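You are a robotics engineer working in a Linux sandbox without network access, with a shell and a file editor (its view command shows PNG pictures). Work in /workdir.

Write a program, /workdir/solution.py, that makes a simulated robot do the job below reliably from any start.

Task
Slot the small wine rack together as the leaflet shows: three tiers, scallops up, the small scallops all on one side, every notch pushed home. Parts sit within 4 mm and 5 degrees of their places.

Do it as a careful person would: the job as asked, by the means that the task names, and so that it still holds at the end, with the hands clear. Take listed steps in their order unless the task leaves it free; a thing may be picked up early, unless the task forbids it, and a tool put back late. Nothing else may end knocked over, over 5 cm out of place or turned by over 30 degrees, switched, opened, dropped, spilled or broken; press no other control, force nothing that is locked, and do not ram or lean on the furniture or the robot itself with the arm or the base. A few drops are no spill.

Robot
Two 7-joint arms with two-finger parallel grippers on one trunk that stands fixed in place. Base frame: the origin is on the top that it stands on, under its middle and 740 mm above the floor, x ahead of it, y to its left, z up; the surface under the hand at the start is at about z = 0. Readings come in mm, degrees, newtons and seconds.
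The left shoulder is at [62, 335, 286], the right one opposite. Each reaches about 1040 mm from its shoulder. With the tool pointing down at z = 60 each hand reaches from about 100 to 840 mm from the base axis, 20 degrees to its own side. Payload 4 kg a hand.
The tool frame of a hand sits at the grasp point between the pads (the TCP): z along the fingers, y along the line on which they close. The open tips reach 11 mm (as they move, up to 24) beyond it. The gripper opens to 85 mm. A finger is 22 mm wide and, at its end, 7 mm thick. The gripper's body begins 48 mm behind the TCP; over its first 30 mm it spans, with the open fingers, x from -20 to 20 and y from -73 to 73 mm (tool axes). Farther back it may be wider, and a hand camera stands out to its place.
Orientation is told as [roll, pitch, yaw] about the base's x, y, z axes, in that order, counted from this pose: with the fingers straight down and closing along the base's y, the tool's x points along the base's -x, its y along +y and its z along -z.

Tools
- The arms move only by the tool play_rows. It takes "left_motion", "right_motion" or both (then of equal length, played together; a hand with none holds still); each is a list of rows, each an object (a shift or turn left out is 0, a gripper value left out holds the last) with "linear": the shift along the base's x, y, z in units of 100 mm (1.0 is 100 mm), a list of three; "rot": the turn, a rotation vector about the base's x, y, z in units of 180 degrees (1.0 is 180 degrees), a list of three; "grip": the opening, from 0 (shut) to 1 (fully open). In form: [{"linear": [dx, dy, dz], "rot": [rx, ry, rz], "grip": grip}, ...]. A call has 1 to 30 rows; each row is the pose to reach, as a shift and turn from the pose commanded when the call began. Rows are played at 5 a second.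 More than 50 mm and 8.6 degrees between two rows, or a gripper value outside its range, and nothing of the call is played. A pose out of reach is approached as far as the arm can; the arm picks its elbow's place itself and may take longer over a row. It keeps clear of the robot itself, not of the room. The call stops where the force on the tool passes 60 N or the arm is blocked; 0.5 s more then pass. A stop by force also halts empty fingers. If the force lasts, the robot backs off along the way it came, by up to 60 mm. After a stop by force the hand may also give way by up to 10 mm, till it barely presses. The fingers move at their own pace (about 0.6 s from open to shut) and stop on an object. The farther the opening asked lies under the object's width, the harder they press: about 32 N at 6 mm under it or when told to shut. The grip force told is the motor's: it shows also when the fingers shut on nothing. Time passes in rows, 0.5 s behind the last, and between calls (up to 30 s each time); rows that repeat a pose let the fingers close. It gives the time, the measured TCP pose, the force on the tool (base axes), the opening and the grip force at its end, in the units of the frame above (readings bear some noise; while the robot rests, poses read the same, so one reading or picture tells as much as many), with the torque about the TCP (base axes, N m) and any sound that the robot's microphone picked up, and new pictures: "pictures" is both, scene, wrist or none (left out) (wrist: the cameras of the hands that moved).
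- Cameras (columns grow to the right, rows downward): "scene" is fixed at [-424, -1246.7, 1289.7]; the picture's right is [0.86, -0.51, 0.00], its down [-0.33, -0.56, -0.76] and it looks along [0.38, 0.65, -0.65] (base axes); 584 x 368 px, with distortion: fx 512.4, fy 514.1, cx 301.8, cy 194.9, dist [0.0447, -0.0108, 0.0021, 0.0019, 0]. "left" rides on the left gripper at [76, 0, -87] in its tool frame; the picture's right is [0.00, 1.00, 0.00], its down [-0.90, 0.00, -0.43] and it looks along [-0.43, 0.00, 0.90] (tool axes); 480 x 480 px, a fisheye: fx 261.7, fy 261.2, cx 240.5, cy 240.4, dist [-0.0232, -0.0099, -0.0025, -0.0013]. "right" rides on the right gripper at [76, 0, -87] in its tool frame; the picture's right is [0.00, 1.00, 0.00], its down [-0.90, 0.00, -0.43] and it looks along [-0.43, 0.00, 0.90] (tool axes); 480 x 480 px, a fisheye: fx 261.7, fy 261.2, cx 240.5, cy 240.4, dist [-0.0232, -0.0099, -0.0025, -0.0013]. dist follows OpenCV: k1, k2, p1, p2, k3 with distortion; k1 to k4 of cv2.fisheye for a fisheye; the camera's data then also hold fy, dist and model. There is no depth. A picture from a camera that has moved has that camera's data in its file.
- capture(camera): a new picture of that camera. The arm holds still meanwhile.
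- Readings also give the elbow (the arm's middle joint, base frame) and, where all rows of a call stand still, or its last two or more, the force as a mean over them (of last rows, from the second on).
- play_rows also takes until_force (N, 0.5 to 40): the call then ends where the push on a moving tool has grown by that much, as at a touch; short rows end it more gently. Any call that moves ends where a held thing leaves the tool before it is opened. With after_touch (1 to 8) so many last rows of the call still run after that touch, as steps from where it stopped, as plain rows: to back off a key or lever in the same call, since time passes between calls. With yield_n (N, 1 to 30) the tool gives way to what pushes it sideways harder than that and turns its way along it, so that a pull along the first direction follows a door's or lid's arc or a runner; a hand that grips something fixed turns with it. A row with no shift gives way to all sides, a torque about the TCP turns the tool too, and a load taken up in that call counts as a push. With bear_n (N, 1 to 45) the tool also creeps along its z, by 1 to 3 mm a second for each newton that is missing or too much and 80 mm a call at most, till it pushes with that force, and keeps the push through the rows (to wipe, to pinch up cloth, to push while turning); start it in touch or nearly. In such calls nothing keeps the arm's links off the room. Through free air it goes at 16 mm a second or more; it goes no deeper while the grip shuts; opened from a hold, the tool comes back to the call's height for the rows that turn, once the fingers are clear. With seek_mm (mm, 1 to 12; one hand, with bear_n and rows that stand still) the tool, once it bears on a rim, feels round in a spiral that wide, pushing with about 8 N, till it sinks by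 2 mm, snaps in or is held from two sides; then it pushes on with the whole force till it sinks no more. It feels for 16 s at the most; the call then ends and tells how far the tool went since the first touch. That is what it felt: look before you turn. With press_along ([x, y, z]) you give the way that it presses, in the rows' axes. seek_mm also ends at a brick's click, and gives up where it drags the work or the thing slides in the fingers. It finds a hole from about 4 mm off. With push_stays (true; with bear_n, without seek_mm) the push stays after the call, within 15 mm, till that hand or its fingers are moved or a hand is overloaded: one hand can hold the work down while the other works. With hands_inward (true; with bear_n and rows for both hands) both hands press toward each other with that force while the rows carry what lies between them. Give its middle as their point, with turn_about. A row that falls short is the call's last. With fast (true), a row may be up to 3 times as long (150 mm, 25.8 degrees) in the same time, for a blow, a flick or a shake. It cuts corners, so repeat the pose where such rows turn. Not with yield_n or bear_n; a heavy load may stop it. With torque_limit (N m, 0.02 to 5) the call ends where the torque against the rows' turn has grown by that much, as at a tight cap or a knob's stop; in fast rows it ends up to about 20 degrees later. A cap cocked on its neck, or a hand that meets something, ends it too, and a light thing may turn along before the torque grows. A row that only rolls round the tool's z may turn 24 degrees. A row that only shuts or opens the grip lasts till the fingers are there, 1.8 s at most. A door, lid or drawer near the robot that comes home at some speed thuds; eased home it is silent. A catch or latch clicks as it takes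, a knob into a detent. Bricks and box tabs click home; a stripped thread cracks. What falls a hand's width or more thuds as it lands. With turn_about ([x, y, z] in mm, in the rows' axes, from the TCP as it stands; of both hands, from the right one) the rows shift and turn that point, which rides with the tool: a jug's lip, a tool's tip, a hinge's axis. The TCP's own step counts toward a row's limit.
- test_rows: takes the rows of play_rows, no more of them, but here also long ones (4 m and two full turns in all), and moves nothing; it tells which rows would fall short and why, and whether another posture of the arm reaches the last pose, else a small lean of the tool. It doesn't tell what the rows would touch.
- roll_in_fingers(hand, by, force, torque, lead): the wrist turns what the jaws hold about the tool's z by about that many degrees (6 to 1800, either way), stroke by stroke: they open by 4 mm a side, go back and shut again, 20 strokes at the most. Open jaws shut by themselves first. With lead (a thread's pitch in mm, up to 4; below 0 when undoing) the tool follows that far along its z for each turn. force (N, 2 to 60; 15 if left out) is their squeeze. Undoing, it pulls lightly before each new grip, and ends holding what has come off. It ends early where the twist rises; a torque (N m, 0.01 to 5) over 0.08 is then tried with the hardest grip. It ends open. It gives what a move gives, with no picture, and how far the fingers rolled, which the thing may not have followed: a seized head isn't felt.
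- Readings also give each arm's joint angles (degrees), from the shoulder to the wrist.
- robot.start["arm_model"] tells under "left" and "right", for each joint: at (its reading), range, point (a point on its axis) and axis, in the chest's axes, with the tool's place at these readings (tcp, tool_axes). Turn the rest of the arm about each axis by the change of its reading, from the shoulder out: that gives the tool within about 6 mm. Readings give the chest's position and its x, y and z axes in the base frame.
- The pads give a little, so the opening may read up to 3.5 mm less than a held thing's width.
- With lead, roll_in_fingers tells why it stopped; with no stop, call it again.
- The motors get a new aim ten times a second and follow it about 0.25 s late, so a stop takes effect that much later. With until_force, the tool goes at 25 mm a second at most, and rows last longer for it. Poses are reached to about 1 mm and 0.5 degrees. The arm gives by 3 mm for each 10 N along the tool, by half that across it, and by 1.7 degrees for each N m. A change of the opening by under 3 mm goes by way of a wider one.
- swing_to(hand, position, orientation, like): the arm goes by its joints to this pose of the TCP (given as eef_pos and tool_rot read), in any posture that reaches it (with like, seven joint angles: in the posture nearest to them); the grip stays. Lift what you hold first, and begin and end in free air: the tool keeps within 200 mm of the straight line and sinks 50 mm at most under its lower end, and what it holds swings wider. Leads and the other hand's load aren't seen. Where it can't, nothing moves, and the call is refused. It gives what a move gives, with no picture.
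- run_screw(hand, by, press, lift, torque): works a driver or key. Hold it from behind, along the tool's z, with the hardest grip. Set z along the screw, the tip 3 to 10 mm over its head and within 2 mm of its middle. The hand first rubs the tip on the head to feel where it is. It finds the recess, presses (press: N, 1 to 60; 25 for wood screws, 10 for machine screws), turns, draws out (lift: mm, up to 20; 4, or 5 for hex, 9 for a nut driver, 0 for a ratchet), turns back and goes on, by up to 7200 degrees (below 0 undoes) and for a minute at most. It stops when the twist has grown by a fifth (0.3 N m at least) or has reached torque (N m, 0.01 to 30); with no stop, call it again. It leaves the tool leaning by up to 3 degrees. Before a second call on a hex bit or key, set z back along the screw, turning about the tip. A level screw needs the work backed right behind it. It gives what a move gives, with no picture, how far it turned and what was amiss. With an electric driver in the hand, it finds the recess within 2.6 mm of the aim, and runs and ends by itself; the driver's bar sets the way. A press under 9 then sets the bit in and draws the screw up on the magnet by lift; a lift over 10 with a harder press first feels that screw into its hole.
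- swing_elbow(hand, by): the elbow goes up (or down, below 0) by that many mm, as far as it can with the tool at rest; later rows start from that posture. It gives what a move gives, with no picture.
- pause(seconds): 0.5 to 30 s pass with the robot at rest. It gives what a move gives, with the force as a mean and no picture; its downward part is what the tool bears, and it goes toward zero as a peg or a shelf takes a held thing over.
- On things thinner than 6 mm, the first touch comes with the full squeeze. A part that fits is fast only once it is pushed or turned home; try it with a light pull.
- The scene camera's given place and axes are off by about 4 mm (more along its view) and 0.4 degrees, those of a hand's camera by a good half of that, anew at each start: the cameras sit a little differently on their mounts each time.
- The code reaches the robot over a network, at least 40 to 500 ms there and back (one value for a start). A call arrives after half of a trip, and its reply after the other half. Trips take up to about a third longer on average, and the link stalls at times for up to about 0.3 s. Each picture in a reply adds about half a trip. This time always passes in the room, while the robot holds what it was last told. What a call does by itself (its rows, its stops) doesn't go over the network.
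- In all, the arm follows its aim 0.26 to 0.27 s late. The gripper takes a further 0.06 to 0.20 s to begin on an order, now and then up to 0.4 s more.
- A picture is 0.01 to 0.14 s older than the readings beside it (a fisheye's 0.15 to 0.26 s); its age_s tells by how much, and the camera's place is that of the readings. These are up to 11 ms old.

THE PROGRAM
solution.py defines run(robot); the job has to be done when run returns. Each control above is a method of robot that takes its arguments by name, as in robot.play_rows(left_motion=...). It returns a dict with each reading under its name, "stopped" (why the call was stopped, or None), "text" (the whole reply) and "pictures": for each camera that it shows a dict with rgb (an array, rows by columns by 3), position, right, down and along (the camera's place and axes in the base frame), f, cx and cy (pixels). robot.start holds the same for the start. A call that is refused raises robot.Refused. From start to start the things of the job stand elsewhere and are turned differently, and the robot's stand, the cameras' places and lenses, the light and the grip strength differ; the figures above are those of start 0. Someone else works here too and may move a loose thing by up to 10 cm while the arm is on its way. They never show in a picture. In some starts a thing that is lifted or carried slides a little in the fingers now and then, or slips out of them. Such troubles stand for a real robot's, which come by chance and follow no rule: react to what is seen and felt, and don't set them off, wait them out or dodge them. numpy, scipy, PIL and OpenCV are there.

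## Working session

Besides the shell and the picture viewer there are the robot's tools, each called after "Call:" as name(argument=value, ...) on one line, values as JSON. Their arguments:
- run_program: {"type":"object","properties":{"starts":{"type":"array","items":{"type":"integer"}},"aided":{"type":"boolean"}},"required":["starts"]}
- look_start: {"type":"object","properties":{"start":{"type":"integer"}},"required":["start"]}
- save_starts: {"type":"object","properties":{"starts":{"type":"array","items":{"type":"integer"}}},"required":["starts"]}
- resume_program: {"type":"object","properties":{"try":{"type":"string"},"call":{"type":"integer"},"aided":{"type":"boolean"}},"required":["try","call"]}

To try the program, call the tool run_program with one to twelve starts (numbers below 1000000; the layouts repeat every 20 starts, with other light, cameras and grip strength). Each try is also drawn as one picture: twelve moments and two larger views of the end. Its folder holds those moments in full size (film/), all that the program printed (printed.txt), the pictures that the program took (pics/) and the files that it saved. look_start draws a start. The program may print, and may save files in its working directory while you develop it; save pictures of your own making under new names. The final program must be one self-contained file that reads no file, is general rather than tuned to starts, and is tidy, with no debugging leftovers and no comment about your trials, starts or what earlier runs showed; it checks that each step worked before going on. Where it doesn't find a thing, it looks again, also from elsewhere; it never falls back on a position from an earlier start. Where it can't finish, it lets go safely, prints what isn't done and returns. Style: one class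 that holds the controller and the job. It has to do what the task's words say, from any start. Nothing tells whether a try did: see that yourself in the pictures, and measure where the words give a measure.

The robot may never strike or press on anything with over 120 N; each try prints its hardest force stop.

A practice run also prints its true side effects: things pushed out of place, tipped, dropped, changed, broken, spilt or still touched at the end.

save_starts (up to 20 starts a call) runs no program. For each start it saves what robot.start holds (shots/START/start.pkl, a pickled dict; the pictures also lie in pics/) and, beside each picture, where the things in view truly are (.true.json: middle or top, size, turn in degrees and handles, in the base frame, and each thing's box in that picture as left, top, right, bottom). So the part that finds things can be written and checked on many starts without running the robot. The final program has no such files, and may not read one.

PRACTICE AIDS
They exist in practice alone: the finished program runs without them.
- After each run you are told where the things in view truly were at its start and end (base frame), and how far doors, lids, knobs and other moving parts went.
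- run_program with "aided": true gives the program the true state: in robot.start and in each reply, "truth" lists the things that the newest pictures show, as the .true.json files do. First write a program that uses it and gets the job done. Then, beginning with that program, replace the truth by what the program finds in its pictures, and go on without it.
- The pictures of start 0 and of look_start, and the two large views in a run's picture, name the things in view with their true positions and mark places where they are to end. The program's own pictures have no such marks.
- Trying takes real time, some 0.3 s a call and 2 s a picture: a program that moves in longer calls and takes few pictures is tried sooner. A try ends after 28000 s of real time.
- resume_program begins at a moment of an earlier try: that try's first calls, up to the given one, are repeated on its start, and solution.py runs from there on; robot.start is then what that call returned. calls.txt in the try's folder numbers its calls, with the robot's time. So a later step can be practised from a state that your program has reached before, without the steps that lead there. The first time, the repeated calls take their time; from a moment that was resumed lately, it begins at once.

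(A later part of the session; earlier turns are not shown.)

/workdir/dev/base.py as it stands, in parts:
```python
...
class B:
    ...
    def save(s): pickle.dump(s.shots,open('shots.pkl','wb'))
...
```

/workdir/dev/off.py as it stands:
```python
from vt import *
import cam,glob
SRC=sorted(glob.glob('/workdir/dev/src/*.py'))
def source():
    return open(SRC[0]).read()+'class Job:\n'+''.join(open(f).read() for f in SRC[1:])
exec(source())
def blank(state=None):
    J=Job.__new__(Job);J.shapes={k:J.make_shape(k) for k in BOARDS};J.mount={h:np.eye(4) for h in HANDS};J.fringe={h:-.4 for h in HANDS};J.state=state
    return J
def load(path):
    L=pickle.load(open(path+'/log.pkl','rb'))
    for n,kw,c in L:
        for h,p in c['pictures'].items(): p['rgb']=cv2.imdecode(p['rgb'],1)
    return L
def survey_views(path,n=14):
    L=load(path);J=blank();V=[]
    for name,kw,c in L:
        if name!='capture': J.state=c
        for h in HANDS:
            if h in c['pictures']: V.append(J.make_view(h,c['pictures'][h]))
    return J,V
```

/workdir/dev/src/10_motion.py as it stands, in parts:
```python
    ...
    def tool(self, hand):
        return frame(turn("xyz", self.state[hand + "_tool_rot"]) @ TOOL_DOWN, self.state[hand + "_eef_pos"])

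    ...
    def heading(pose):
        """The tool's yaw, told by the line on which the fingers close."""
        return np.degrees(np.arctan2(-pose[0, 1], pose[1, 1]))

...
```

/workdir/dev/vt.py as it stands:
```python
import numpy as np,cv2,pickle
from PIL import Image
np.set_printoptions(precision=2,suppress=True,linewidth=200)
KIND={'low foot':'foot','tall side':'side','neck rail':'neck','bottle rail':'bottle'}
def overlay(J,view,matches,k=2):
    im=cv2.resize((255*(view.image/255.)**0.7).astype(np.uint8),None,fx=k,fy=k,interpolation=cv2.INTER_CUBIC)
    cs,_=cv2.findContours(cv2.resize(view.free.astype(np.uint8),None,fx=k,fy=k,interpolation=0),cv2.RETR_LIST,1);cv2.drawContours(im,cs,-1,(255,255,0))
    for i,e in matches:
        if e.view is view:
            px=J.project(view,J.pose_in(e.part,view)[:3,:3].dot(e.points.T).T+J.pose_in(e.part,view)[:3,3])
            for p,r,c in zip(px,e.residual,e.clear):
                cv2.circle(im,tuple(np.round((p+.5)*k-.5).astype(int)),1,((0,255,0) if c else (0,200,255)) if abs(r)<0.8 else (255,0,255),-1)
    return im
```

View /workdir/start0/pics/000_scene.png

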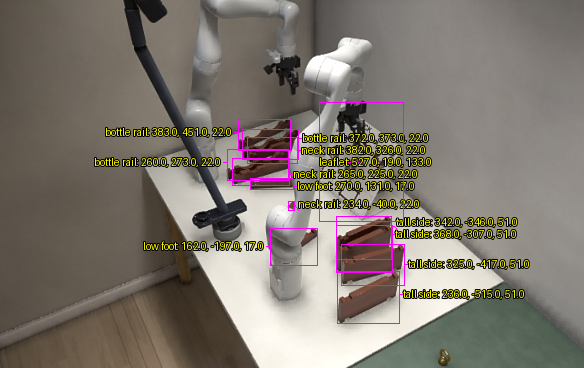

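```bash
cd /workdir/dev; cat base.py layouts.py; ls ../view; cat ../runs/006_start0/calls.txt | head -30; python -c "
from off import *
J,V=survey_views('../runs/006_start4')
print(len(V))
for v in V: print(v.hand,v.tool[:3,3],J.heading(v.tool))
ims=[cv2.resize((255*(v.image/255)**.7).astype(np.uint8),(360,360),interpolation=cv2.INTER_AREA) for v in V]
while len(ims)%5: ims.append(ims[0]*0)
Image.fromarray(np.vstack([np.hstack(ims[i:i+5]) for i in range(0,len(ims),5)])).save('../view/a.png')
"
```

```text
import numpy as np, pickle, json
from scipy.spatial.transform import Rotation as Rot
R0=np.diag([-1.,1.,-1.])
def RPY(r,p,y): return Rot.from_euler('xyz',[r,p,y],degrees=True).as_matrix()@R0
class B:
    def __init__(s,robot):
        s.r=robot; s.last=robot.start; s.cmd={}
        for h in('left','right'): s.sync(h)
        s.shots=[]
    def pose(s,h): return np.array(s.last[h+'_eef_pos'],float),RPY(*s.last[h+'_tool_rot'])
    def sync(s,h): s.cmd[h]=s.pose(h)
    def go(s,h,p=None,R=None,grip=None,step=40,ang=8,hold=1,**kw):
        p0,Ra=s.cmd[h]
        p=p0 if p is None else np.array(p,float); R=Ra if R is None else R
        rv=Rot.from_matrix(R@Ra.T).as_rotvec(degrees=True)
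        n=int(max(1,np.ceil(np.linalg.norm(p-p0)/step),np.ceil(np.linalg.norm(rv)/ang)))
        fr=[(i+1)/n for i in range(n)]+[1]*hold
        f0=0
        while fr:
            ch,fr=fr[:30],fr[30:]
            rows=[]
            for f in ch:
                row={'linear':((p-p0)*(f-f0)/100).tolist(),'rot':(rv*(f-f0)/180).tolist()}
                if grip is not None: row['grip']=grip
                rows.append(row)
            f0=ch[-1]
            s.last=s.r.play_rows(**{h+'_motion':rows},**kw)
            if s.last['stopped']:
                print('stopped',s.last['stopped']); s.sync(h); return s.last
        s.cmd[h]=(p,R)
        return s.last
    def shot(s,h,tag=''):
        r=s.r.capture(camera=h); 
        d=dict(r['pictures'][h]); d['tag']=tag; d['cam']=h; d['truth']=r.get('truth'); d['read']={k:v for k,v in r.items() if k not in('pictures','truth')}
        s.shots.append(d); return d
    def save(s): pickle.dump(s.shots,open('shots.pkl','wb'))
from scipy.optimize import least_squares
def fk(m,q):
    R=np.eye(3);t=np.zeros(3);pts=[]
    for p,a,q0,qq in zip(m['point'],m['axis'],m['at'],q):
        p=np.array(p);a=np.array(a)/np.linalg.norm(a)
        pts.append(R@p+t)
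        Q=Rot.from_rotvec(a*np.radians(qq-q0)).as_matrix()
        t=t+R@(p-Q@p);R=R@Q
    c=np.array([0,0,285.9])
    return R@np.array(m['tcp'])+t+c,R@np.array(m['tool_axes']).T,np.array(pts)+c
def ik(m,h,p,R):
    p=np.array(p,float);w=p-309.5*R[:,2];sh=np.array([60,330 if h=='left' else -330,286.]);d=w-sh
    az=np.degrees(np.arctan2(d[1],d[0]));best=None
    for j7 in(-120,0,120):
        q0=np.array([-az if h=='left' else az,25,0,100,0,55,j7.__float__()])
        def f(q):
            a,b,_=fk(m,q)
            return np.r_[a-p,Rot.from_matrix(b@R.T).as_rotvec()*300,q[2]*0.05]
        lo,hi=np.array(m['range']).T
        r=least_squares(f,np.clip(q0,lo+1,hi-1),bounds=(lo,hi))
        if best is None or r.cost<best.cost: best=r
    return best.x,best.cost
def swing(b,h,p,R):
    q,c=ik(b.r.start['arm_model'][h],h,p,R)
    e=Rot.from_matrix(R@R0.T).as_euler('xyz',degrees=True)
    b.last=b.r.swing_to(hand=h,position=list(map(float,p)),orientation=e.tolist(),like=q.tolist())
    b.cmd[h]=(np.array(p,float),R)
    print('swing',h,np.round(q),round(c,1),b.last[h+'_joint angles'],b.last[h+'_eef_pos'],b.last[h+'_tool_rot'],b.last['time'],b.last['stopped'])
def show(b,h,tag=''):
    r=b.last
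    print(tag,r['time'],h,r[h+'_eef_pos'],r[h+'_tool_rot'],'F',r[h+'_ft_force'],'M',r[h+'_moment'],'w',r[h+'_grip_width'],r[h+'_gripper_force'],'q',r[h+'_joint angles'],'elb',r[h+'_elbow'])
import json,pickle,numpy as np,cv2
from PIL import Image
ims=[]
col={'low foot':(0,160,0),'neck rail':(255,0,0),'bottle rail':(0,0,255),'tall side':(160,0,160),'leaflet':(100,100,100)}
for s in range(20):
    T={}
    for c in ['scene','left','right']:
        for t in json.load(open(f'shots/{s}/pics/000_{c}.true.json'))['things']:
            T[(t['name'],tuple(t['centre']))]=t
    d=pickle.load(open(f'shots/{s}/start.pkl','rb'))
    im=np.full((300,480,3),255,np.uint8)
    P=lambda x,y:(int(240-y*0.3),int(270-x*0.3))
    for t in T.values():
        a=np.radians(t['yaw']);u=np.array([np.cos(a),np.sin(a)]);v=np.array([-u[1],u[0]])
        c=np.array(t['centre'][:2]);L,W=t['size'][:2]
        pts=np.array([P(*(c+i*u*L/2+j*v*W/2)) for i,j in[(1,1),(1,-1),(-1,-1),(-1,1)]])
        cv2.polylines(im,[pts],True,col.get(t['name'],(0,0,0)),1)
    for y in(335,-335): cv2.circle(im,P(62,y),14,(0,0,0),1)
    for h in('left','right'): cv2.drawMarker(im,P(*d[h+'_eef_pos'][:2]),(255,128,0),cv2.MARKER_CROSS,8)
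    cv2.putText(im,f'{s} n={len(T)}',(5,15),0,0.5,(0,0,0))
    cv2.rectangle(im,(0,0),(479,299),(0,0,0))
    ims.append(im)
    print(s,len(T),set(t['name'] for t in T.values())-set(col),d['left_eef_pos'],d['right_eef_pos'],d['pictures']['scene']['position'],d['pictures']['scene']['rgb'].shape,d['pictures']['left']['rgb'].shape,d['pictures']['left']['f'],d['pictures']['left'].get('model'), d['arm_model']['left']['point'][1],d['chest position'],[ (t['centre'],t['yaw']) for t in T.values() if t['name']=='leaflet'])
Image.fromarray(np.vstack([np.hstack(ims[i*4:i*4+4]) for i in range(5)])).save('view/layouts.png')
sc=[cv2.resize(pickle.load(open(f'shots/{s}/start.pkl','rb'))['pictures']['scene']['rgb'],(480,302)) for s in range(20)]
Image.fromarray(np.vstack([np.hstack(sc[i*4:i*4+4]) for i in range(5)])).save('view/scenes.png')
for h in('left','right'):
    sc=[cv2.resize(pickle.load(open(f'shots/{s}/start.pkl','rb'))['pictures'][h]['rgb'],(400,400)) for s in range(20)]
    Image.fromarray(np.vstack([np.hstack(sc[i*5:i*5+5]) for i in range(4)])).save(f'view/{h}s.png')
a.png
b.png
layouts.png
lefts.png
rights.png
scenes.png
1 3.9 s play_rows
2 7.9 s play_rows
3 10.1 s play_rows
4 12.2 s play_rows
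5 14.4 s play_rows
6 16.6 s play_rows
7 19.8 s play_rows
8 23.8 s play_rows
9 24.6 s play_rows
10 25.5 s play_rows
11 26.3 s play_rows
12 27.3 s play_rows
13 28.3 s play_rows
14 29.4 s play_rows
15 30.4 s play_rows
16 31.4 s play_rows
17 32.4 s play_rows
18 33.4 s play_rows
19 34.5 s play_rows
20 35.5 s play_rows
21 36.5 s play_rows
22 37.5 s play_rows
23 38.5 s play_rows
24 39.6 s play_rows
25 40.6 s play_rows
26 41.6 s play_rows
27 42.6 s play_rows
28 43.6 s play_rows
29 44.7 s play_rows
30 45.7 s play_rows
14
left [421.4 395.  321.1] -0.0
right [371.9 -55.9 321.2] -0.0
left [279.8 426.4 300.2] -90.00034906709094
right [280.5 -46.6 300.7] -89.89965093290907
left [254.2 543.4 298.8] -179.90017453301382
right [254.   72.7 298.9] 179.7
left [255.6 426.8 300.2] -179.90017453301382
right [255.3 -46.  299. ] -179.7
left [254.7 308.8 300.8] 179.7
right [ 254.4 -164.4  300.6] 179.7
left [255.3 189.3 299.5] -179.7998254669862
right [ 255.3 -281.8  300.1] 179.9
left [254.5  72.2 301. ] 179.8
right [ 255.6 -399.7  299.7] -179.6
```

View /workdir/view/a.png

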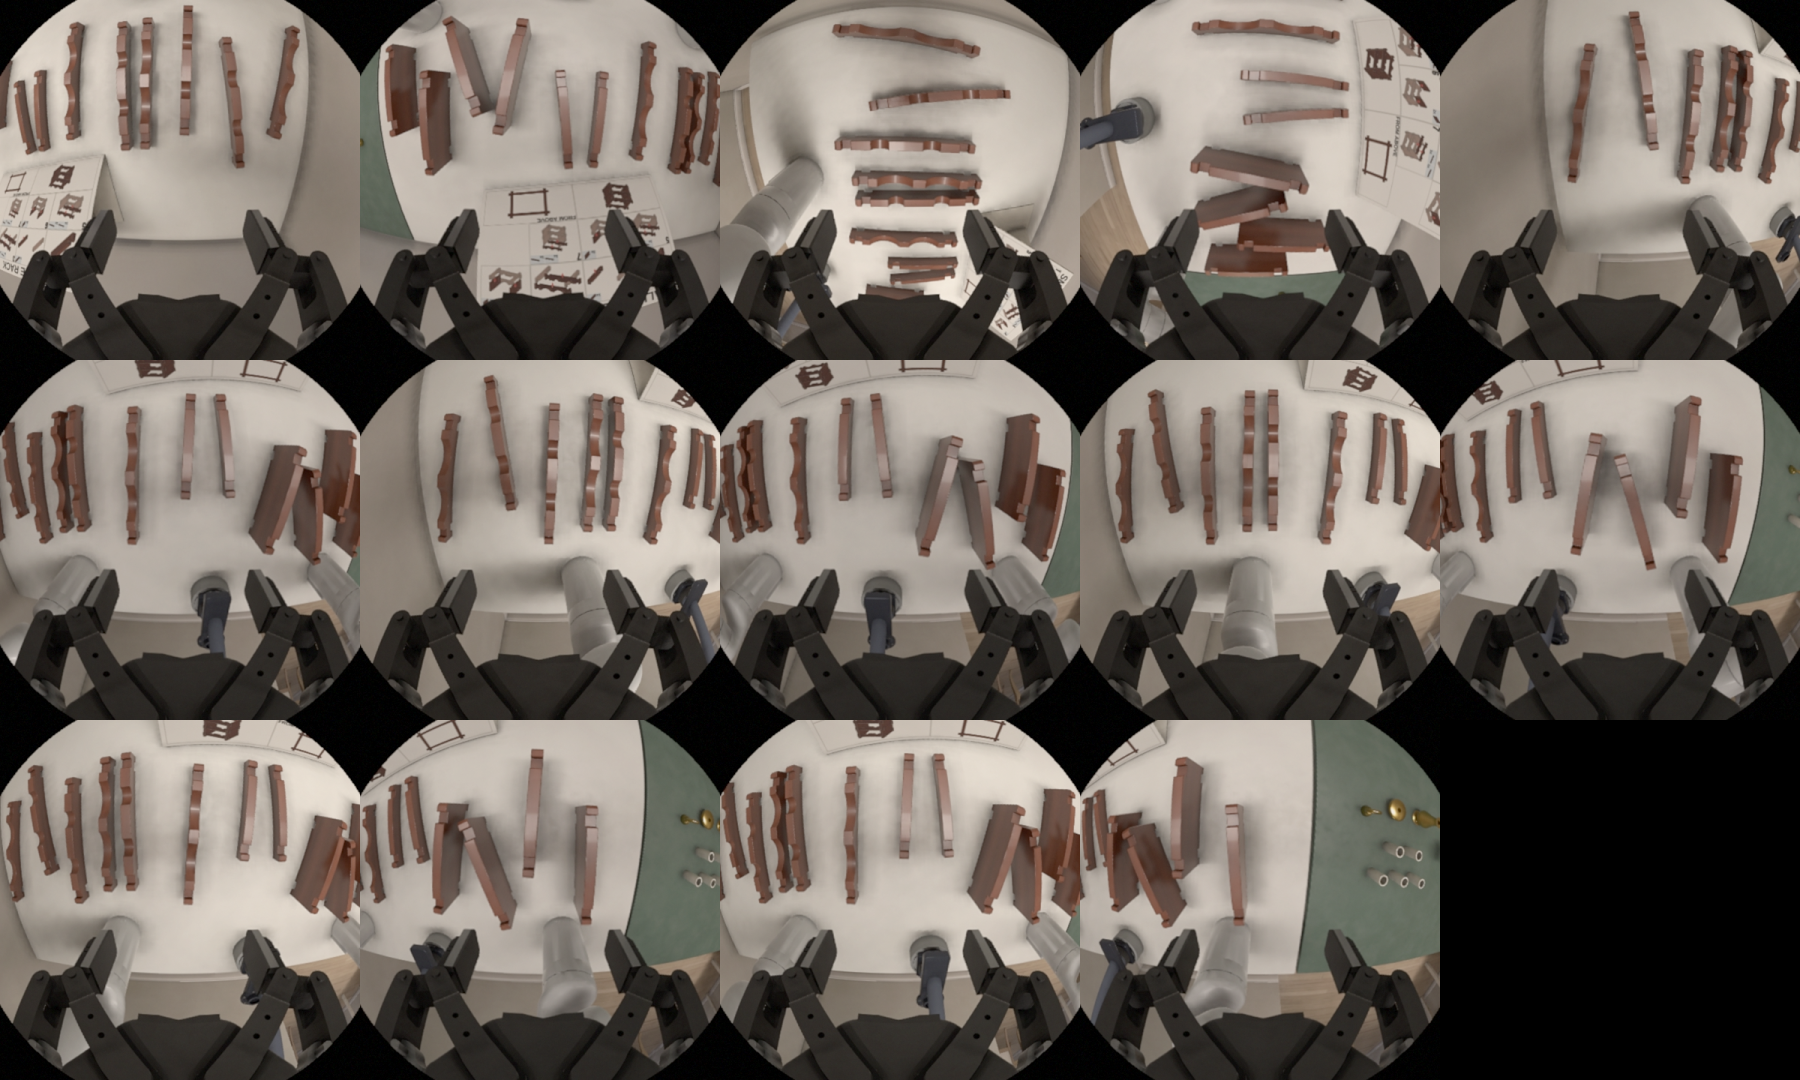

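View /workdir/view/layouts.png

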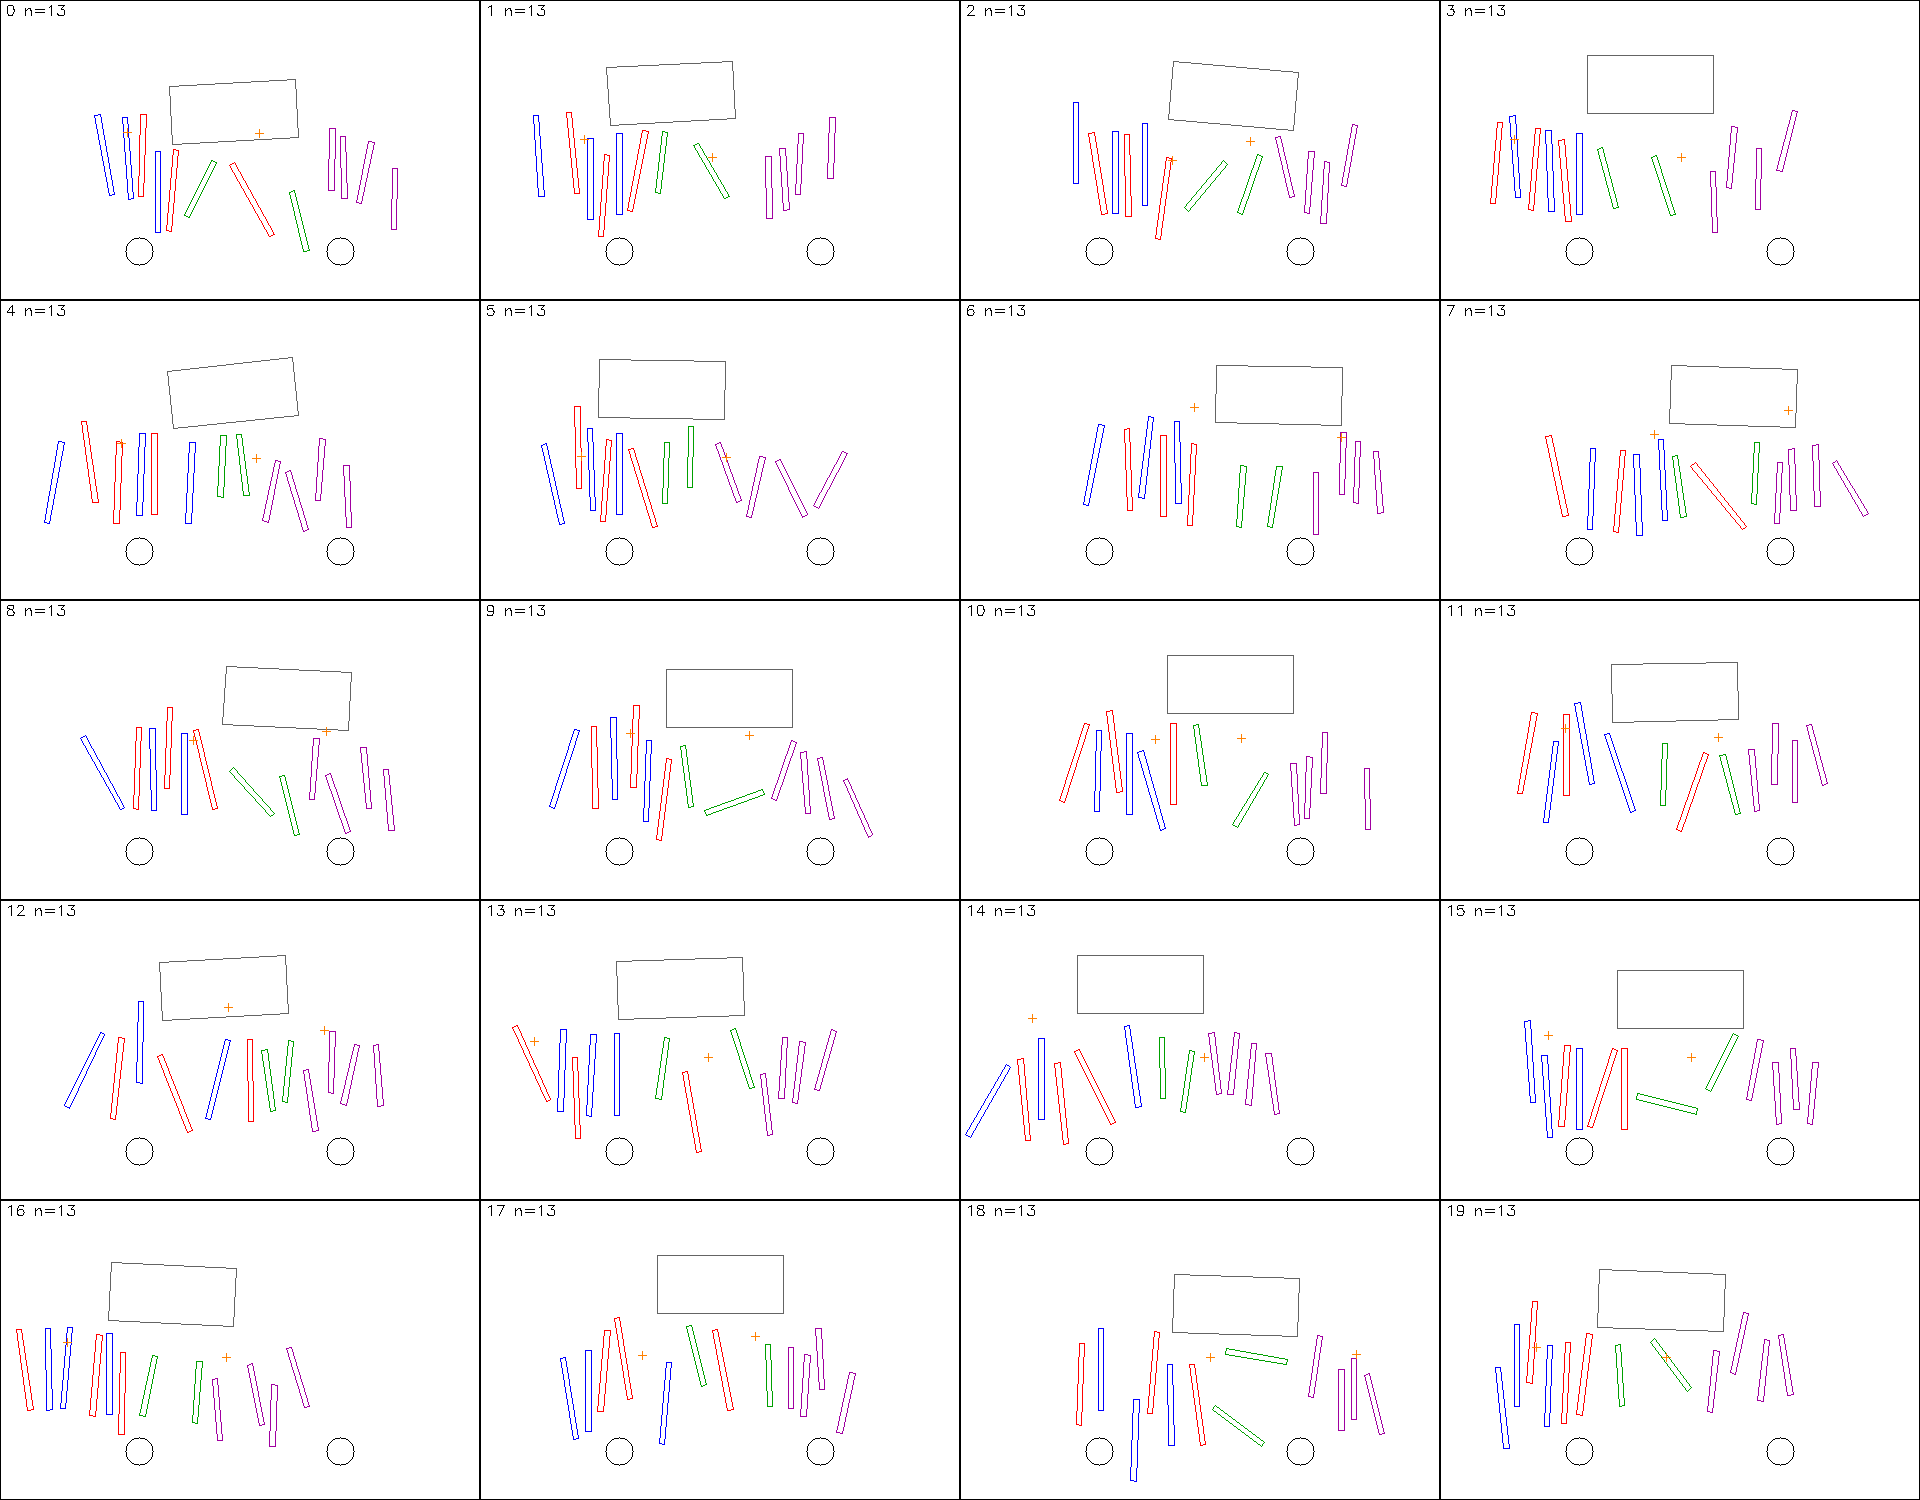

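Call:
run_program(starts=[3,11,12,13,14,15,16,17,18,19])

```text
start 3: the program ran to its end; ended at 20 s after 6 calls; force stops 0; side effects: none; picture: runs/007_start3/film.png
truly, at the start (base frame, mm): low foot middle [306.0, 240.0, 17.0], turned -165.0 degrees; low foot middle [281.0, 56.0, 17.0], turned 18.0 degrees; neck rail middle [357.0, 611.0, 22.0], turned -5.0 degrees; bottle rail middle [320.0, 335.0, 22.0], turned 0.0 degrees; tall side middle [227.0, -113.0, 51.0], turned 2.0 degrees; tall side middle [375.0, -173.0, 51.0], turned -5.0 degrees; neck rail middle [298.0, 383.0, 22.0], turned 5.0 degrees; bottle rail middle [330.0, 433.0, 22.0], turned 2.0 degrees; tall side middle [304.0, -261.0, 51.0], turned -1.0 degrees; tall side middle [430.0, -358.0, 51.0], turned -15.0 degrees; neck rail middle [336.0, 485.0, 22.0], turned -5.0 degrees; bottle rail middle [378.0, 549.0, 22.0], turned 4.0 degrees; leaflet middle [619.0, 100.0, 133.0], turned -90.0 degrees
truly, at the end (base frame, mm): low foot middle [306.0, 240.0, 17.0], turned -165.0 degrees; low foot middle [281.0, 56.0, 17.0], turned 18.0 degrees; neck rail middle [357.0, 611.0, 22.0], turned -5.0 degrees; bottle rail middle [320.0, 335.0, 22.0], turned 0.0 degrees; tall side middle [227.0, -113.0, 51.0], turned 2.0 degrees; tall side middle [375.0, -173.0, 51.0], turned -5.0 degrees; neck rail middle [298.0, 383.0, 22.0], turned 5.0 degrees; bottle rail middle [330.0, 433.0, 22.0], turned 2.0 degrees; tall side middle [304.0, -261.0, 51.0], turned -1.0 degrees; tall side middle [430.0, -358.0, 51.0], turned -15.0 degrees; neck rail middle [336.0, 485.0, 22.0], turned -5.0 degrees; bottle rail middle [378.0, 549.0, 22.0], turned 4.0 degrees; hanging loop middle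 [360.0, -620.0, 27.0], turned -90.0 degrees; candle sleeve middle [222.0, -654.0, 29.0], turned -90.0 degrees; candle sleeve middle [288.0, -687.0, 29.0], turned -90.0 degrees; leaflet middle [619.0, 100.0, 133.0], turned -90.0 degrees
699.9 19.2

start 11: the program ran to its end; ended at 17 s after 6 calls; force stops 0; side effects: none; picture: runs/007_start11/film.png
truly, at the start (base frame, mm): low foot middle [318.0, 53.0, 17.0], turned 178.0 degrees; low foot middle [285.0, -168.0, 17.0], turned 15.0 degrees; neck rail middle [260.0, -42.0, 22.0], turned -19.0 degrees; bottle rail middle [324.0, 200.0, 22.0], turned -162.0 degrees; tall side middle [299.0, -247.0, 51.0], turned 5.0 degrees; tall side middle [386.0, -317.0, 51.0], turned -1.0 degrees; neck rail middle [389.0, 509.0, 22.0], turned 170.0 degrees; bottle rail middle [422.0, 318.0, 22.0], turned -170.0 degrees; tall side middle [329.0, -383.0, 51.0], turned 0.0 degrees; tall side middle [384.0, -457.0, 51.0], turned 15.0 degrees; neck rail middle [383.0, 379.0, 22.0], turned 0.0 degrees; bottle rail middle [293.0, 430.0, 22.0], turned 173.0 degrees; leaflet middle [593.0, 16.0, 133.0], turned -89.0 degrees
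truly, at the end (base frame, mm): low foot middle [318.0, 53.0, 17.0], turned 178.0 degrees; low foot middle [285.0, -168.0, 17.0], turned 15.0 degrees; neck rail middle [260.0, -42.0, 22.0], turned -19.0 degrees; bottle rail middle [324.0, 200.0, 22.0], turned -162.0 degrees; tall side middle [299.0, -247.0, 51.0], turned 5.0 degrees; tall side middle [386.0, -317.0, 51.0], turned -1.0 degrees; neck rail middle [389.0, 509.0, 22.0], turned 170.0 degrees; bottle rail middle [422.0, 318.0, 22.0], turned -170.0 degrees; tall side middle [329.0, -383.0, 51.0], turned 0.0 degrees; tall side middle [384.0, -457.0, 51.0], turned 15.0 degrees; neck rail middle [383.0, 379.0, 22.0], turned 0.0 degrees; bottle rail middle [293.0, 430.0, 22.0], turned 173.0 degrees; hanging loop middle [360.0, -720.0, 27.0], turned -90.0 degrees; candle sleeve middle [222.0, -754.0, 29.0], turned -90.0 degrees; candle sleeve middle [288.0, -787.0, 29.0], turned -90.0 degrees; leaflet middle [593.0, 16.0, 133.0], turned -89.0 degrees
590.3 16.5

start 12: the program ran to its end; ended at 31 s after 9 calls; force stops 0; side effects: none; picture: runs/007_start12/film.png
truly, at the start (base frame, mm): low foot middle [298.0, -96.0, 17.0], turned -172.0 degrees; low foot middle [328.0, -160.0, 17.0], turned -6.0 degrees; neck rail middle [298.0, -35.0, 22.0], turned -179.0 degrees; bottle rail middle [301.0, 73.0, 22.0], turned -14.0 degrees; tall side middle [231.0, -236.0, 51.0], turned 9.0 degrees; tall side middle [359.0, -306.0, 51.0], turned -1.0 degrees; neck rail middle [255.0, 217.0, 22.0], turned 22.0 degrees; bottle rail middle [426.0, 332.0, 22.0], turned 179.0 degrees; tall side middle [318.0, -368.0, 51.0], turned -13.0 degrees; tall side middle [315.0, -461.0, 51.0],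 turned 4.0 degrees; neck rail middle [305.0, 409.0, 22.0], turned -6.0 degrees; bottle rail middle [332.0, 518.0, 22.0], turned 154.0 degrees; leaflet middle [606.0, 54.0, 133.0], turned -87.0 degrees
truly, at the end (base frame, mm): low foot middle [298.0, -96.0, 17.0], turned -172.0 degrees; low foot middle [328.0, -160.0, 17.0], turned -6.0 degrees; neck rail middle [298.0, -35.0, 22.0], turned -179.0 degrees; bottle rail middle [301.0, 73.0, 22.0], turned -14.0 degrees; tall side middle [231.0, -236.0, 51.0], turned 9.0 degrees; tall side middle [359.0, -306.0, 51.0], turned -1.0 degrees; neck rail middle [255.0, 217.0, 22.0], turned 22.0 degrees; bottle rail middle [426.0, 332.0, 22.0], turned 179.0 degrees; tall side middle [318.0, -368.0, 51.0], turned -13.0 degrees; tall side middle [315.0, -461.0, 51.0], turned 4.0 degrees; neck rail middle [305.0, 409.0, 22.0], turned -6.0 degrees; bottle rail middle [332.0, 518.0, 22.0], turned 154.0 degrees; hanging loop middle [360.0, -720.0, 27.0], turned -90.0 degrees; candle sleeve middle [222.0, -754.0, 29.0], turned -90.0 degrees; candle sleeve middle [288.0, -787.0, 29.0], turned -90.0 degrees; leaflet middle [606.0, 54.0, 133.0], turned -87.0 degrees
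596.1676168434467 30.9

start 13: the program ran to its end; ended at 17 s after 6 calls; force stops 0; side effects: none; picture: runs/007_start13/film.png
truly, at the start (base frame, mm): low foot middle [338.0, 191.0, 17.0], turned -8.0 degrees; low foot middle [371.0, -74.0, 17.0], turned 18.0 degrees; neck rail middle [193.0, 93.0, 22.0], turned -170.0 degrees; bottle rail middle [318.0, 343.0, 22.0], turned -180.0 degrees; tall side middle [219.0, -155.0, 51.0], turned 6.0 degrees; tall side middle [340.0, -211.0, 51.0], turned -3.0 degrees; neck rail middle [355.0, 627.0, 22.0], turned 24.0 degrees; bottle rail middle [316.0, 429.0, 22.0], turned -3.0 degrees; tall side middle [324.0, -263.0, 51.0], turned -7.0 degrees; tall side middle [366.0, -352.0, 51.0], turned -16.0 degrees; neck rail middle [240.0, 479.0, 22.0], turned 2.0 degrees; bottle rail middle [332.0, 527.0, 22.0], turned -2.0 degrees; leaflet middle [605.0, 131.0, 133.0], turned -88.0 degrees
truly, at the end (base frame, mm): low foot middle [338.0, 191.0, 17.0], turned -8.0 degrees; low foot middle [371.0, -74.0, 17.0], turned 18.0 degrees; neck rail middle [193.0, 93.0, 22.0], turned -170.0 degrees; bottle rail middle [318.0, 343.0, 22.0], turned -180.0 degrees; tall side middle [219.0, -155.0, 51.0], turned 6.0 degrees; tall side middle [340.0, -211.0, 51.0], turned -3.0 degrees; neck rail middle [355.0, 627.0, 22.0], turned 24.0 degrees; bottle rail middle [316.0, 429.0, 22.0], turned -3.0 degrees; tall side middle [324.0, -263.0, 51.0], turned -7.0 degrees; tall side middle [366.0, -352.0, 51.0], turned -16.0 degrees; neck rail middle [240.0, 479.0, 22.0], turned 2.0 degrees; bottle rail middle [332.0, 527.0, 22.0], turned -2.0 degrees; hanging loop middle [360.0, -620.0, 27.0], turned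 -90.0 degrees; candle sleeve middle [222.0, -654.0, 29.0], turned -90.0 degrees; candle sleeve middle [288.0, -687.0, 29.0], turned -90.0 degrees; leaflet middle [605.0, 131.0, 133.0], turned -88.0 degrees
696.0 17.1

start 14: the program ran to its end; ended at 18 s after 6 calls; force stops 0; side effects: none; picture: runs/007_start14/film.png
truly, at the start (base frame, mm): low foot middle [340.0, 125.0, 17.0], turned -179.0 degrees; low foot middle [294.0, 42.0, 17.0], turned 172.0 degrees; neck rail middle [277.0, 350.0, 22.0], turned -154.0 degrees; bottle rail middle [345.0, 224.0, 22.0], turned 8.0 degrees; tall side middle [354.0, -51.0, 51.0], turned 7.0 degrees; tall side middle [354.0, -112.0, 51.0], turned -6.0 degrees; neck rail middle [222.0, 461.0, 22.0], turned 6.0 degrees; bottle rail middle [304.0, 529.0, 22.0], turned -180.0 degrees; tall side middle [319.0, -171.0, 51.0], turned -5.0 degrees; tall side middle [287.0, -243.0, 51.0], turned 8.0 degrees; neck rail middle [234.0, 586.0, 22.0], turned 5.0 degrees; bottle rail middle [230.0, 706.0, 22.0], turned -30.0 degrees; leaflet middle [619.0, 200.0, 133.0], turned -90.0 degrees
truly, at the end (base frame, mm): low foot middle [340.0, 125.0, 17.0], turned -179.0 degrees; low foot middle [294.0, 42.0, 17.0], turned 172.0 degrees; neck rail middle [277.0, 350.0, 22.0], turned -154.0 degrees; bottle rail middle [345.0, 224.0, 22.0], turned 8.0 degrees; tall side middle [354.0, -51.0, 51.0], turned 7.0 degrees; tall side middle [354.0, -112.0, 51.0], turned -6.0 degrees; neck rail middle [222.0, 461.0, 22.0], turned 6.0 degrees; bottle rail middle [304.0, 529.0, 22.0], turned -180.0 degrees; tall side middle [319.0, -171.0, 51.0], turned -5.0 degrees; tall side middle [287.0, -243.0, 51.0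], turned 8.0 degrees; neck rail middle [234.0, 586.0, 22.0], turned 5.0 degrees; bottle rail middle [230.0, 706.0, 22.0], turned -30.0 degrees; hanging loop middle [360.0, -520.0, 27.0], turned -90.0 degrees; candle sleeve middle [222.0, -554.0, 29.0], turned -90.0 degrees; candle sleeve middle [288.0, -587.0, 29.0], turned -90.0 degrees; leaflet middle [619.0, 200.0, 133.0], turned -90.0 degrees
799.4 17.7

start 15: the program ran to its end; ended at 18 s after 6 calls; force stops 0; side effects: none; picture: runs/007_start15/film.png
truly, at the start (base frame, mm): low foot middle [220.0, 43.0, 17.0], turned -104.0 degrees; low foot middle [358.0, -139.0, 17.0], turned 153.0 degrees; neck rail middle [270.0, 185.0, 22.0], turned 0.0 degrees; bottle rail middle [361.0, 499.0, 22.0], turned -176.0 degrees; tall side middle [333.0, -249.0, 51.0], turned -11.0 degrees; tall side middle [256.0, -324.0, 51.0], turned 3.0 degrees; neck rail middle [273.0, 259.0, 22.0], turned 162.0 degrees; bottle rail middle [270.0, 335.0, 22.0], turned 0.0 degrees; tall side middle [303.0, -383.0, 51.0], turned 3.0 degrees; tall side middle [256.0, -443.0, 51.0], turned -5.0 degrees; neck rail middle [280.0, 385.0, 22.0], turned -4.0 degrees; bottle rail middle [245.0, 442.0, 22.0], turned 4.0 degrees; leaflet middle [569.0, 0.0, 133.0], turned -90.0 degrees
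truly, at the end (base frame, mm): low foot middle [220.0, 43.0, 17.0], turned -104.0 degrees; low foot middle [358.0, -139.0, 17.0], turned 153.0 degrees; neck rail middle [270.0, 185.0, 22.0], turned 0.0 degrees; bottle rail middle [361.0, 499.0, 22.0], turned -176.0 degrees; tall side middle [333.0, -249.0, 51.0], turned -11.0 degrees; tall side middle [256.0, -324.0, 51.0], turned 3.0 degrees; neck rail middle [273.0, 259.0, 22.0], turned 162.0 degrees; bottle rail middle [270.0, 335.0, 22.0], turned 0.0 degrees; tall side middle [303.0, -383.0, 51.0], turned 3.0 degrees; tall side middle [256.0, -443.0, 51.0], turned -5.0 degrees; neck rail middle [280.0, 385.0, 22.0], turned -4.0 degrees; bottle rail middle [245.0, 442.0, 22.0], turned 4.0 degrees; hanging loop middle [310.0, -720.0, 27.0], turned -90.0 degrees; leaflet middle [569.0, 0.0, 133.0], turned -90.0 degrees; candle sleeve middle [172.0, -754.0, 29.0], turned -90.0 degrees; candle sleeve middle [238.0, -787.0, 29.0], turned -90.0 degrees
595.0 17.9

start 16: the program ran to its end; ended at 19 s after 6 calls; force stops 0; side effects: none; picture: runs/007_start16/film.png
truly, at the start (base frame, mm): low foot middle [281.0, 304.0, 17.0], turned -12.0 degrees; low foot middle [259.0, 142.0, 17.0], turned 176.0 degrees; neck rail middle [255.0, 392.0, 22.0], turned -1.0 degrees; bottle rail middle [320.0, 435.0, 22.0], turned 0.0 degrees; tall side middle [201.0, 75.0, 51.0], turned 5.0 degrees; tall side middle [181.0, -112.0, 51.0], turned -2.0 degrees; neck rail middle [315.0, 480.0, 22.0], turned -5.0 degrees; bottle rail middle [340.0, 579.0, 22.0], turned -5.0 degrees; tall side middle [251.0, -53.0, 51.0], turned 11.0 degrees; tall side middle [308.0, -192.0, 51.0], turned 17.0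 degrees; neck rail middle [334.0, 717.0, 22.0], turned 8.0 degrees; bottle rail middle [336.0, 638.0, 22.0], turned 1.0 degrees; leaflet middle [585.0, 225.0, 133.0], turned -93.0 degrees
truly, at the end (base frame, mm): low foot middle [281.0, 304.0, 17.0], turned -12.0 degrees; low foot middle [259.0, 142.0, 17.0], turned 176.0 degrees; neck rail middle [255.0, 392.0, 22.0], turned -1.0 degrees; bottle rail middle [320.0, 435.0, 22.0], turned 0.0 degrees; tall side middle [201.0, 75.0, 51.0], turned 5.0 degrees; tall side middle [181.0, -112.0, 51.0], turned -2.0 degrees; neck rail middle [315.0, 480.0, 22.0], turned -5.0 degrees; bottle rail middle [340.0, 579.0, 22.0], turned -5.0 degrees; tall side middle [251.0, -53.0, 51.0], turned 11.0 degrees; tall side middle [308.0, -192.0, 51.0], turned 17.0 degrees; neck rail middle [334.0, 717.0, 22.0], turned 8.0 degrees; bottle rail middle [336.0, 638.0, 22.0], turned 1.0 degrees; hanging loop middle [360.0, -520.0, 27.0], turned -90.0 degrees; candle sleeve middle [222.0, -554.0, 29.0], turned -90.0 degrees; leaflet middle [585.0, 225.0, 133.0], turned -93.0 degrees; candle sleeve middle [288.0, -587.0, 29.0], turned -90.0 degrees
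797.8 18.8

start 17: the program ran to its end; ended at 22 s after 7 calls; force stops 0; side effects: none; picture: runs/007_start17/film.png
truly, at the start (base frame, mm): low foot middle [381.0, 78.0, 17.0], turned -166.0 degrees; low foot middle [315.0, -163.0, 17.0], turned 2.0 degrees; neck rail middle [333.0, -9.0, 22.0], turned 11.0 degrees; bottle rail middle [222.0, 182.0, 22.0], turned -5.0 degrees; tall side middle [306.0, -237.0, 51.0], turned 0.0 degrees; tall side middle [281.0, -285.0, 51.0], turned -4.0 degrees; neck rail middle [372.0, 321.0, 22.0], turned 9.0 degrees; bottle rail middle [238.0, 502.0, 22.0], turned 9.0 degrees; tall side middle [370.0, -334.0, 51.0], turned 3.0 degrees; tall side middle [224.0, -420.0, 51.0], turned -12.0 degrees; neck rail middle [330.0, 387.0, 22.0], turned -5.0 degrees; bottle rail middle [263.0, 438.0, 22.0], turned 0.0 degrees; leaflet middle [619.0, 0.0, 133.0], turned -90.0 degrees
truly, at the end (base frame, mm): low foot middle [381.0, 78.0, 17.0], turned -166.0 degrees; low foot middle [315.0, -163.0, 17.0], turned 2.0 degrees; neck rail middle [333.0, -9.0, 22.0], turned 11.0 degrees; bottle rail middle [222.0, 182.0, 22.0], turned -5.0 degrees; tall side middle [306.0, -237.0, 51.0], turned 0.0 degrees; tall side middle [281.0, -285.0, 51.0], turned -4.0 degrees; neck rail middle [372.0, 321.0, 22.0], turned 9.0 degrees; bottle rail middle [238.0, 502.0, 22.0], turned 9.0 degrees; tall side middle [370.0, -334.0, 51.0], turned 3.0 degrees; tall side middle [224.0, -420.0, 51.0], turned -12.0 degrees; neck rail middle [330.0, 387.0, 22.0], turned -5.0 degrees; bottle rail middle [263.0, 438.0, 22.0], turned 0.0 degrees; hanging loop middle [360.0, -720.0, 27.0], turned -90.0 degrees; candle sleeve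 middle [222.0, -754.0, 29.0], turned -90.0 degrees; candle sleeve middle [288.0, -787.0, 29.0], turned -90.0 degrees; leaflet middle [619.0, 0.0, 133.0], turned -90.0 degrees
593.4676168434466 21.8

start 18: the program ran to its end; ended at 30 s after 8 calls; force stops 0; side effects: none; picture: runs/007_start18/film.png
truly, at the start (base frame, mm): low foot middle [377.0, -188.0, 17.0], turned -100.0 degrees; low foot middle [146.0, -128.0, 17.0], turned -127.0 degrees; neck rail middle [217.0, 8.0, 22.0], turned 8.0 degrees; bottle rail middle [217.0, 98.0, 22.0], turned 1.0 degrees; tall side middle [345.0, -385.0, 51.0], turned -8.0 degrees; tall side middle [234.0, -472.0, 51.0], turned 0.0 degrees; neck rail middle [324.0, 155.0, 22.0], turned -5.0 degrees; bottle rail middle [336.0, 331.0, 22.0], turned 180.0 degrees; tall side middle [270.0, -514.0, 51.0], turned 0.0 degrees; tall side middle [219.0, -582.0, 51.0], turned 14.0 degrees; neck rail middle [286.0, 399.0, 22.0], turned 178.0 degrees; bottle rail middle [99.0, 217.0, 22.0], turned -2.0 degrees; leaflet middle [548.0, -120.0, 133.0], turned -92.0 degrees
truly, at the end (base frame, mm): low foot middle [377.0, -188.0, 17.0], turned -100.0 degrees; low foot middle [146.0, -128.0, 17.0], turned -127.0 degrees; neck rail middle [217.0, 8.0, 22.0], turned 8.0 degrees; bottle rail middle [217.0, 98.0, 22.0], turned 1.0 degrees; tall side middle [345.0, -385.0, 51.0], turned -8.0 degrees; tall side middle [234.0, -472.0, 51.0], turned 0.0 degrees; neck rail middle [324.0, 155.0, 22.0], turned -5.0 degrees; bottle rail middle [336.0, 331.0, 22.0], turned 180.0 degrees; tall side middle [270.0, -514.0, 51.0], turned 0.0 degrees; tall side middle [219.0, -582.0, 51.0], turned 14.0 degrees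; neck rail middle [286.0, 399.0, 22.0], turned 178.0 degrees; bottle rail middle [99.0, 217.0, 22.0], turned -2.0 degrees; leaflet middle [548.0, -120.0, 133.0], turned -92.0 degrees; hanging loop middle [310.0, -870.0, 27.0], turned -90.0 degrees; candle sleeve middle [172.0, -904.0, 29.0], turned -90.0 degrees; candle sleeve middle [238.0, -937.0, 29.0], turned -90.0 degrees
451.3676168434466 29.0

start 19: the program ran to its end; ended at 19 s after 6 calls; force stops 0; side effects: none; picture: runs/007_start19/film.png
truly, at the start (base frame, mm): low foot middle [315.0, 200.0, 17.0], turned 4.0 degrees; low foot middle [350.0, 30.0, 17.0], turned -143.0 degrees; neck rail middle [318.0, 318.0, 22.0], turned 173.0 degrees; bottle rail middle [207.0, 593.0, 22.0], turned 6.0 degrees; tall side middle [295.0, -111.0, 51.0], turned -6.0 degrees; tall side middle [422.0, -198.0, 51.0], turned -12.0 degrees; neck rail middle [290.0, 380.0, 22.0], turned -3.0 degrees; bottle rail middle [280.0, 439.0, 22.0], turned -2.0 degrees; tall side middle [331.0, -279.0, 51.0], turned -6.0 degrees; tall side middle [350.0, -352.0, 51.0], turned 9.0 degrees; neck rail middle [426.0, 492.0, 22.0], turned -4.0 degrees; bottle rail middle [348.0, 543.0, 22.0], turned 0.0 degrees; leaflet middle [564.0, 61.0, 133.0], turned -92.0 degrees
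truly, at the end (base frame, mm): low foot middle [315.0, 200.0, 17.0], turned 4.0 degrees; low foot middle [350.0, 30.0, 17.0], turned -143.0 degrees; neck rail middle [318.0, 318.0, 22.0], turned 173.0 degrees; bottle rail middle [207.0, 593.0, 22.0], turned 6.0 degrees; tall side middle [295.0, -111.0, 51.0], turned -6.0 degrees; tall side middle [422.0, -198.0, 51.0], turned -12.0 degrees; neck rail middle [290.0, 380.0, 22.0], turned -3.0 degrees; bottle rail middle [280.0, 439.0, 22.0], turned -2.0 degrees; tall side middle [331.0, -279.0, 51.0], turned -6.0 degrees; tall side middle [350.0, -352.0, 51.0], turned 9.0 degrees; neck rail middle [426.0, 492.0, 22.0], turned -4.0 degrees; bottle rail middle [348.0, 543.0, 22.0], turned 0.0 degrees; hanging loop middle [360.0, -620.0, 27.0], turned -90.0 degrees; candle sleeve middle [222.0, -654.0, 29.0], turned -90.0 degrees; leaflet middle [564.0, 61.0, 133.0], turned -92.0 degrees; candle sleeve middle [288.0, -687.0, 29.0], turned -90.0 degrees
691.9 18.9
```

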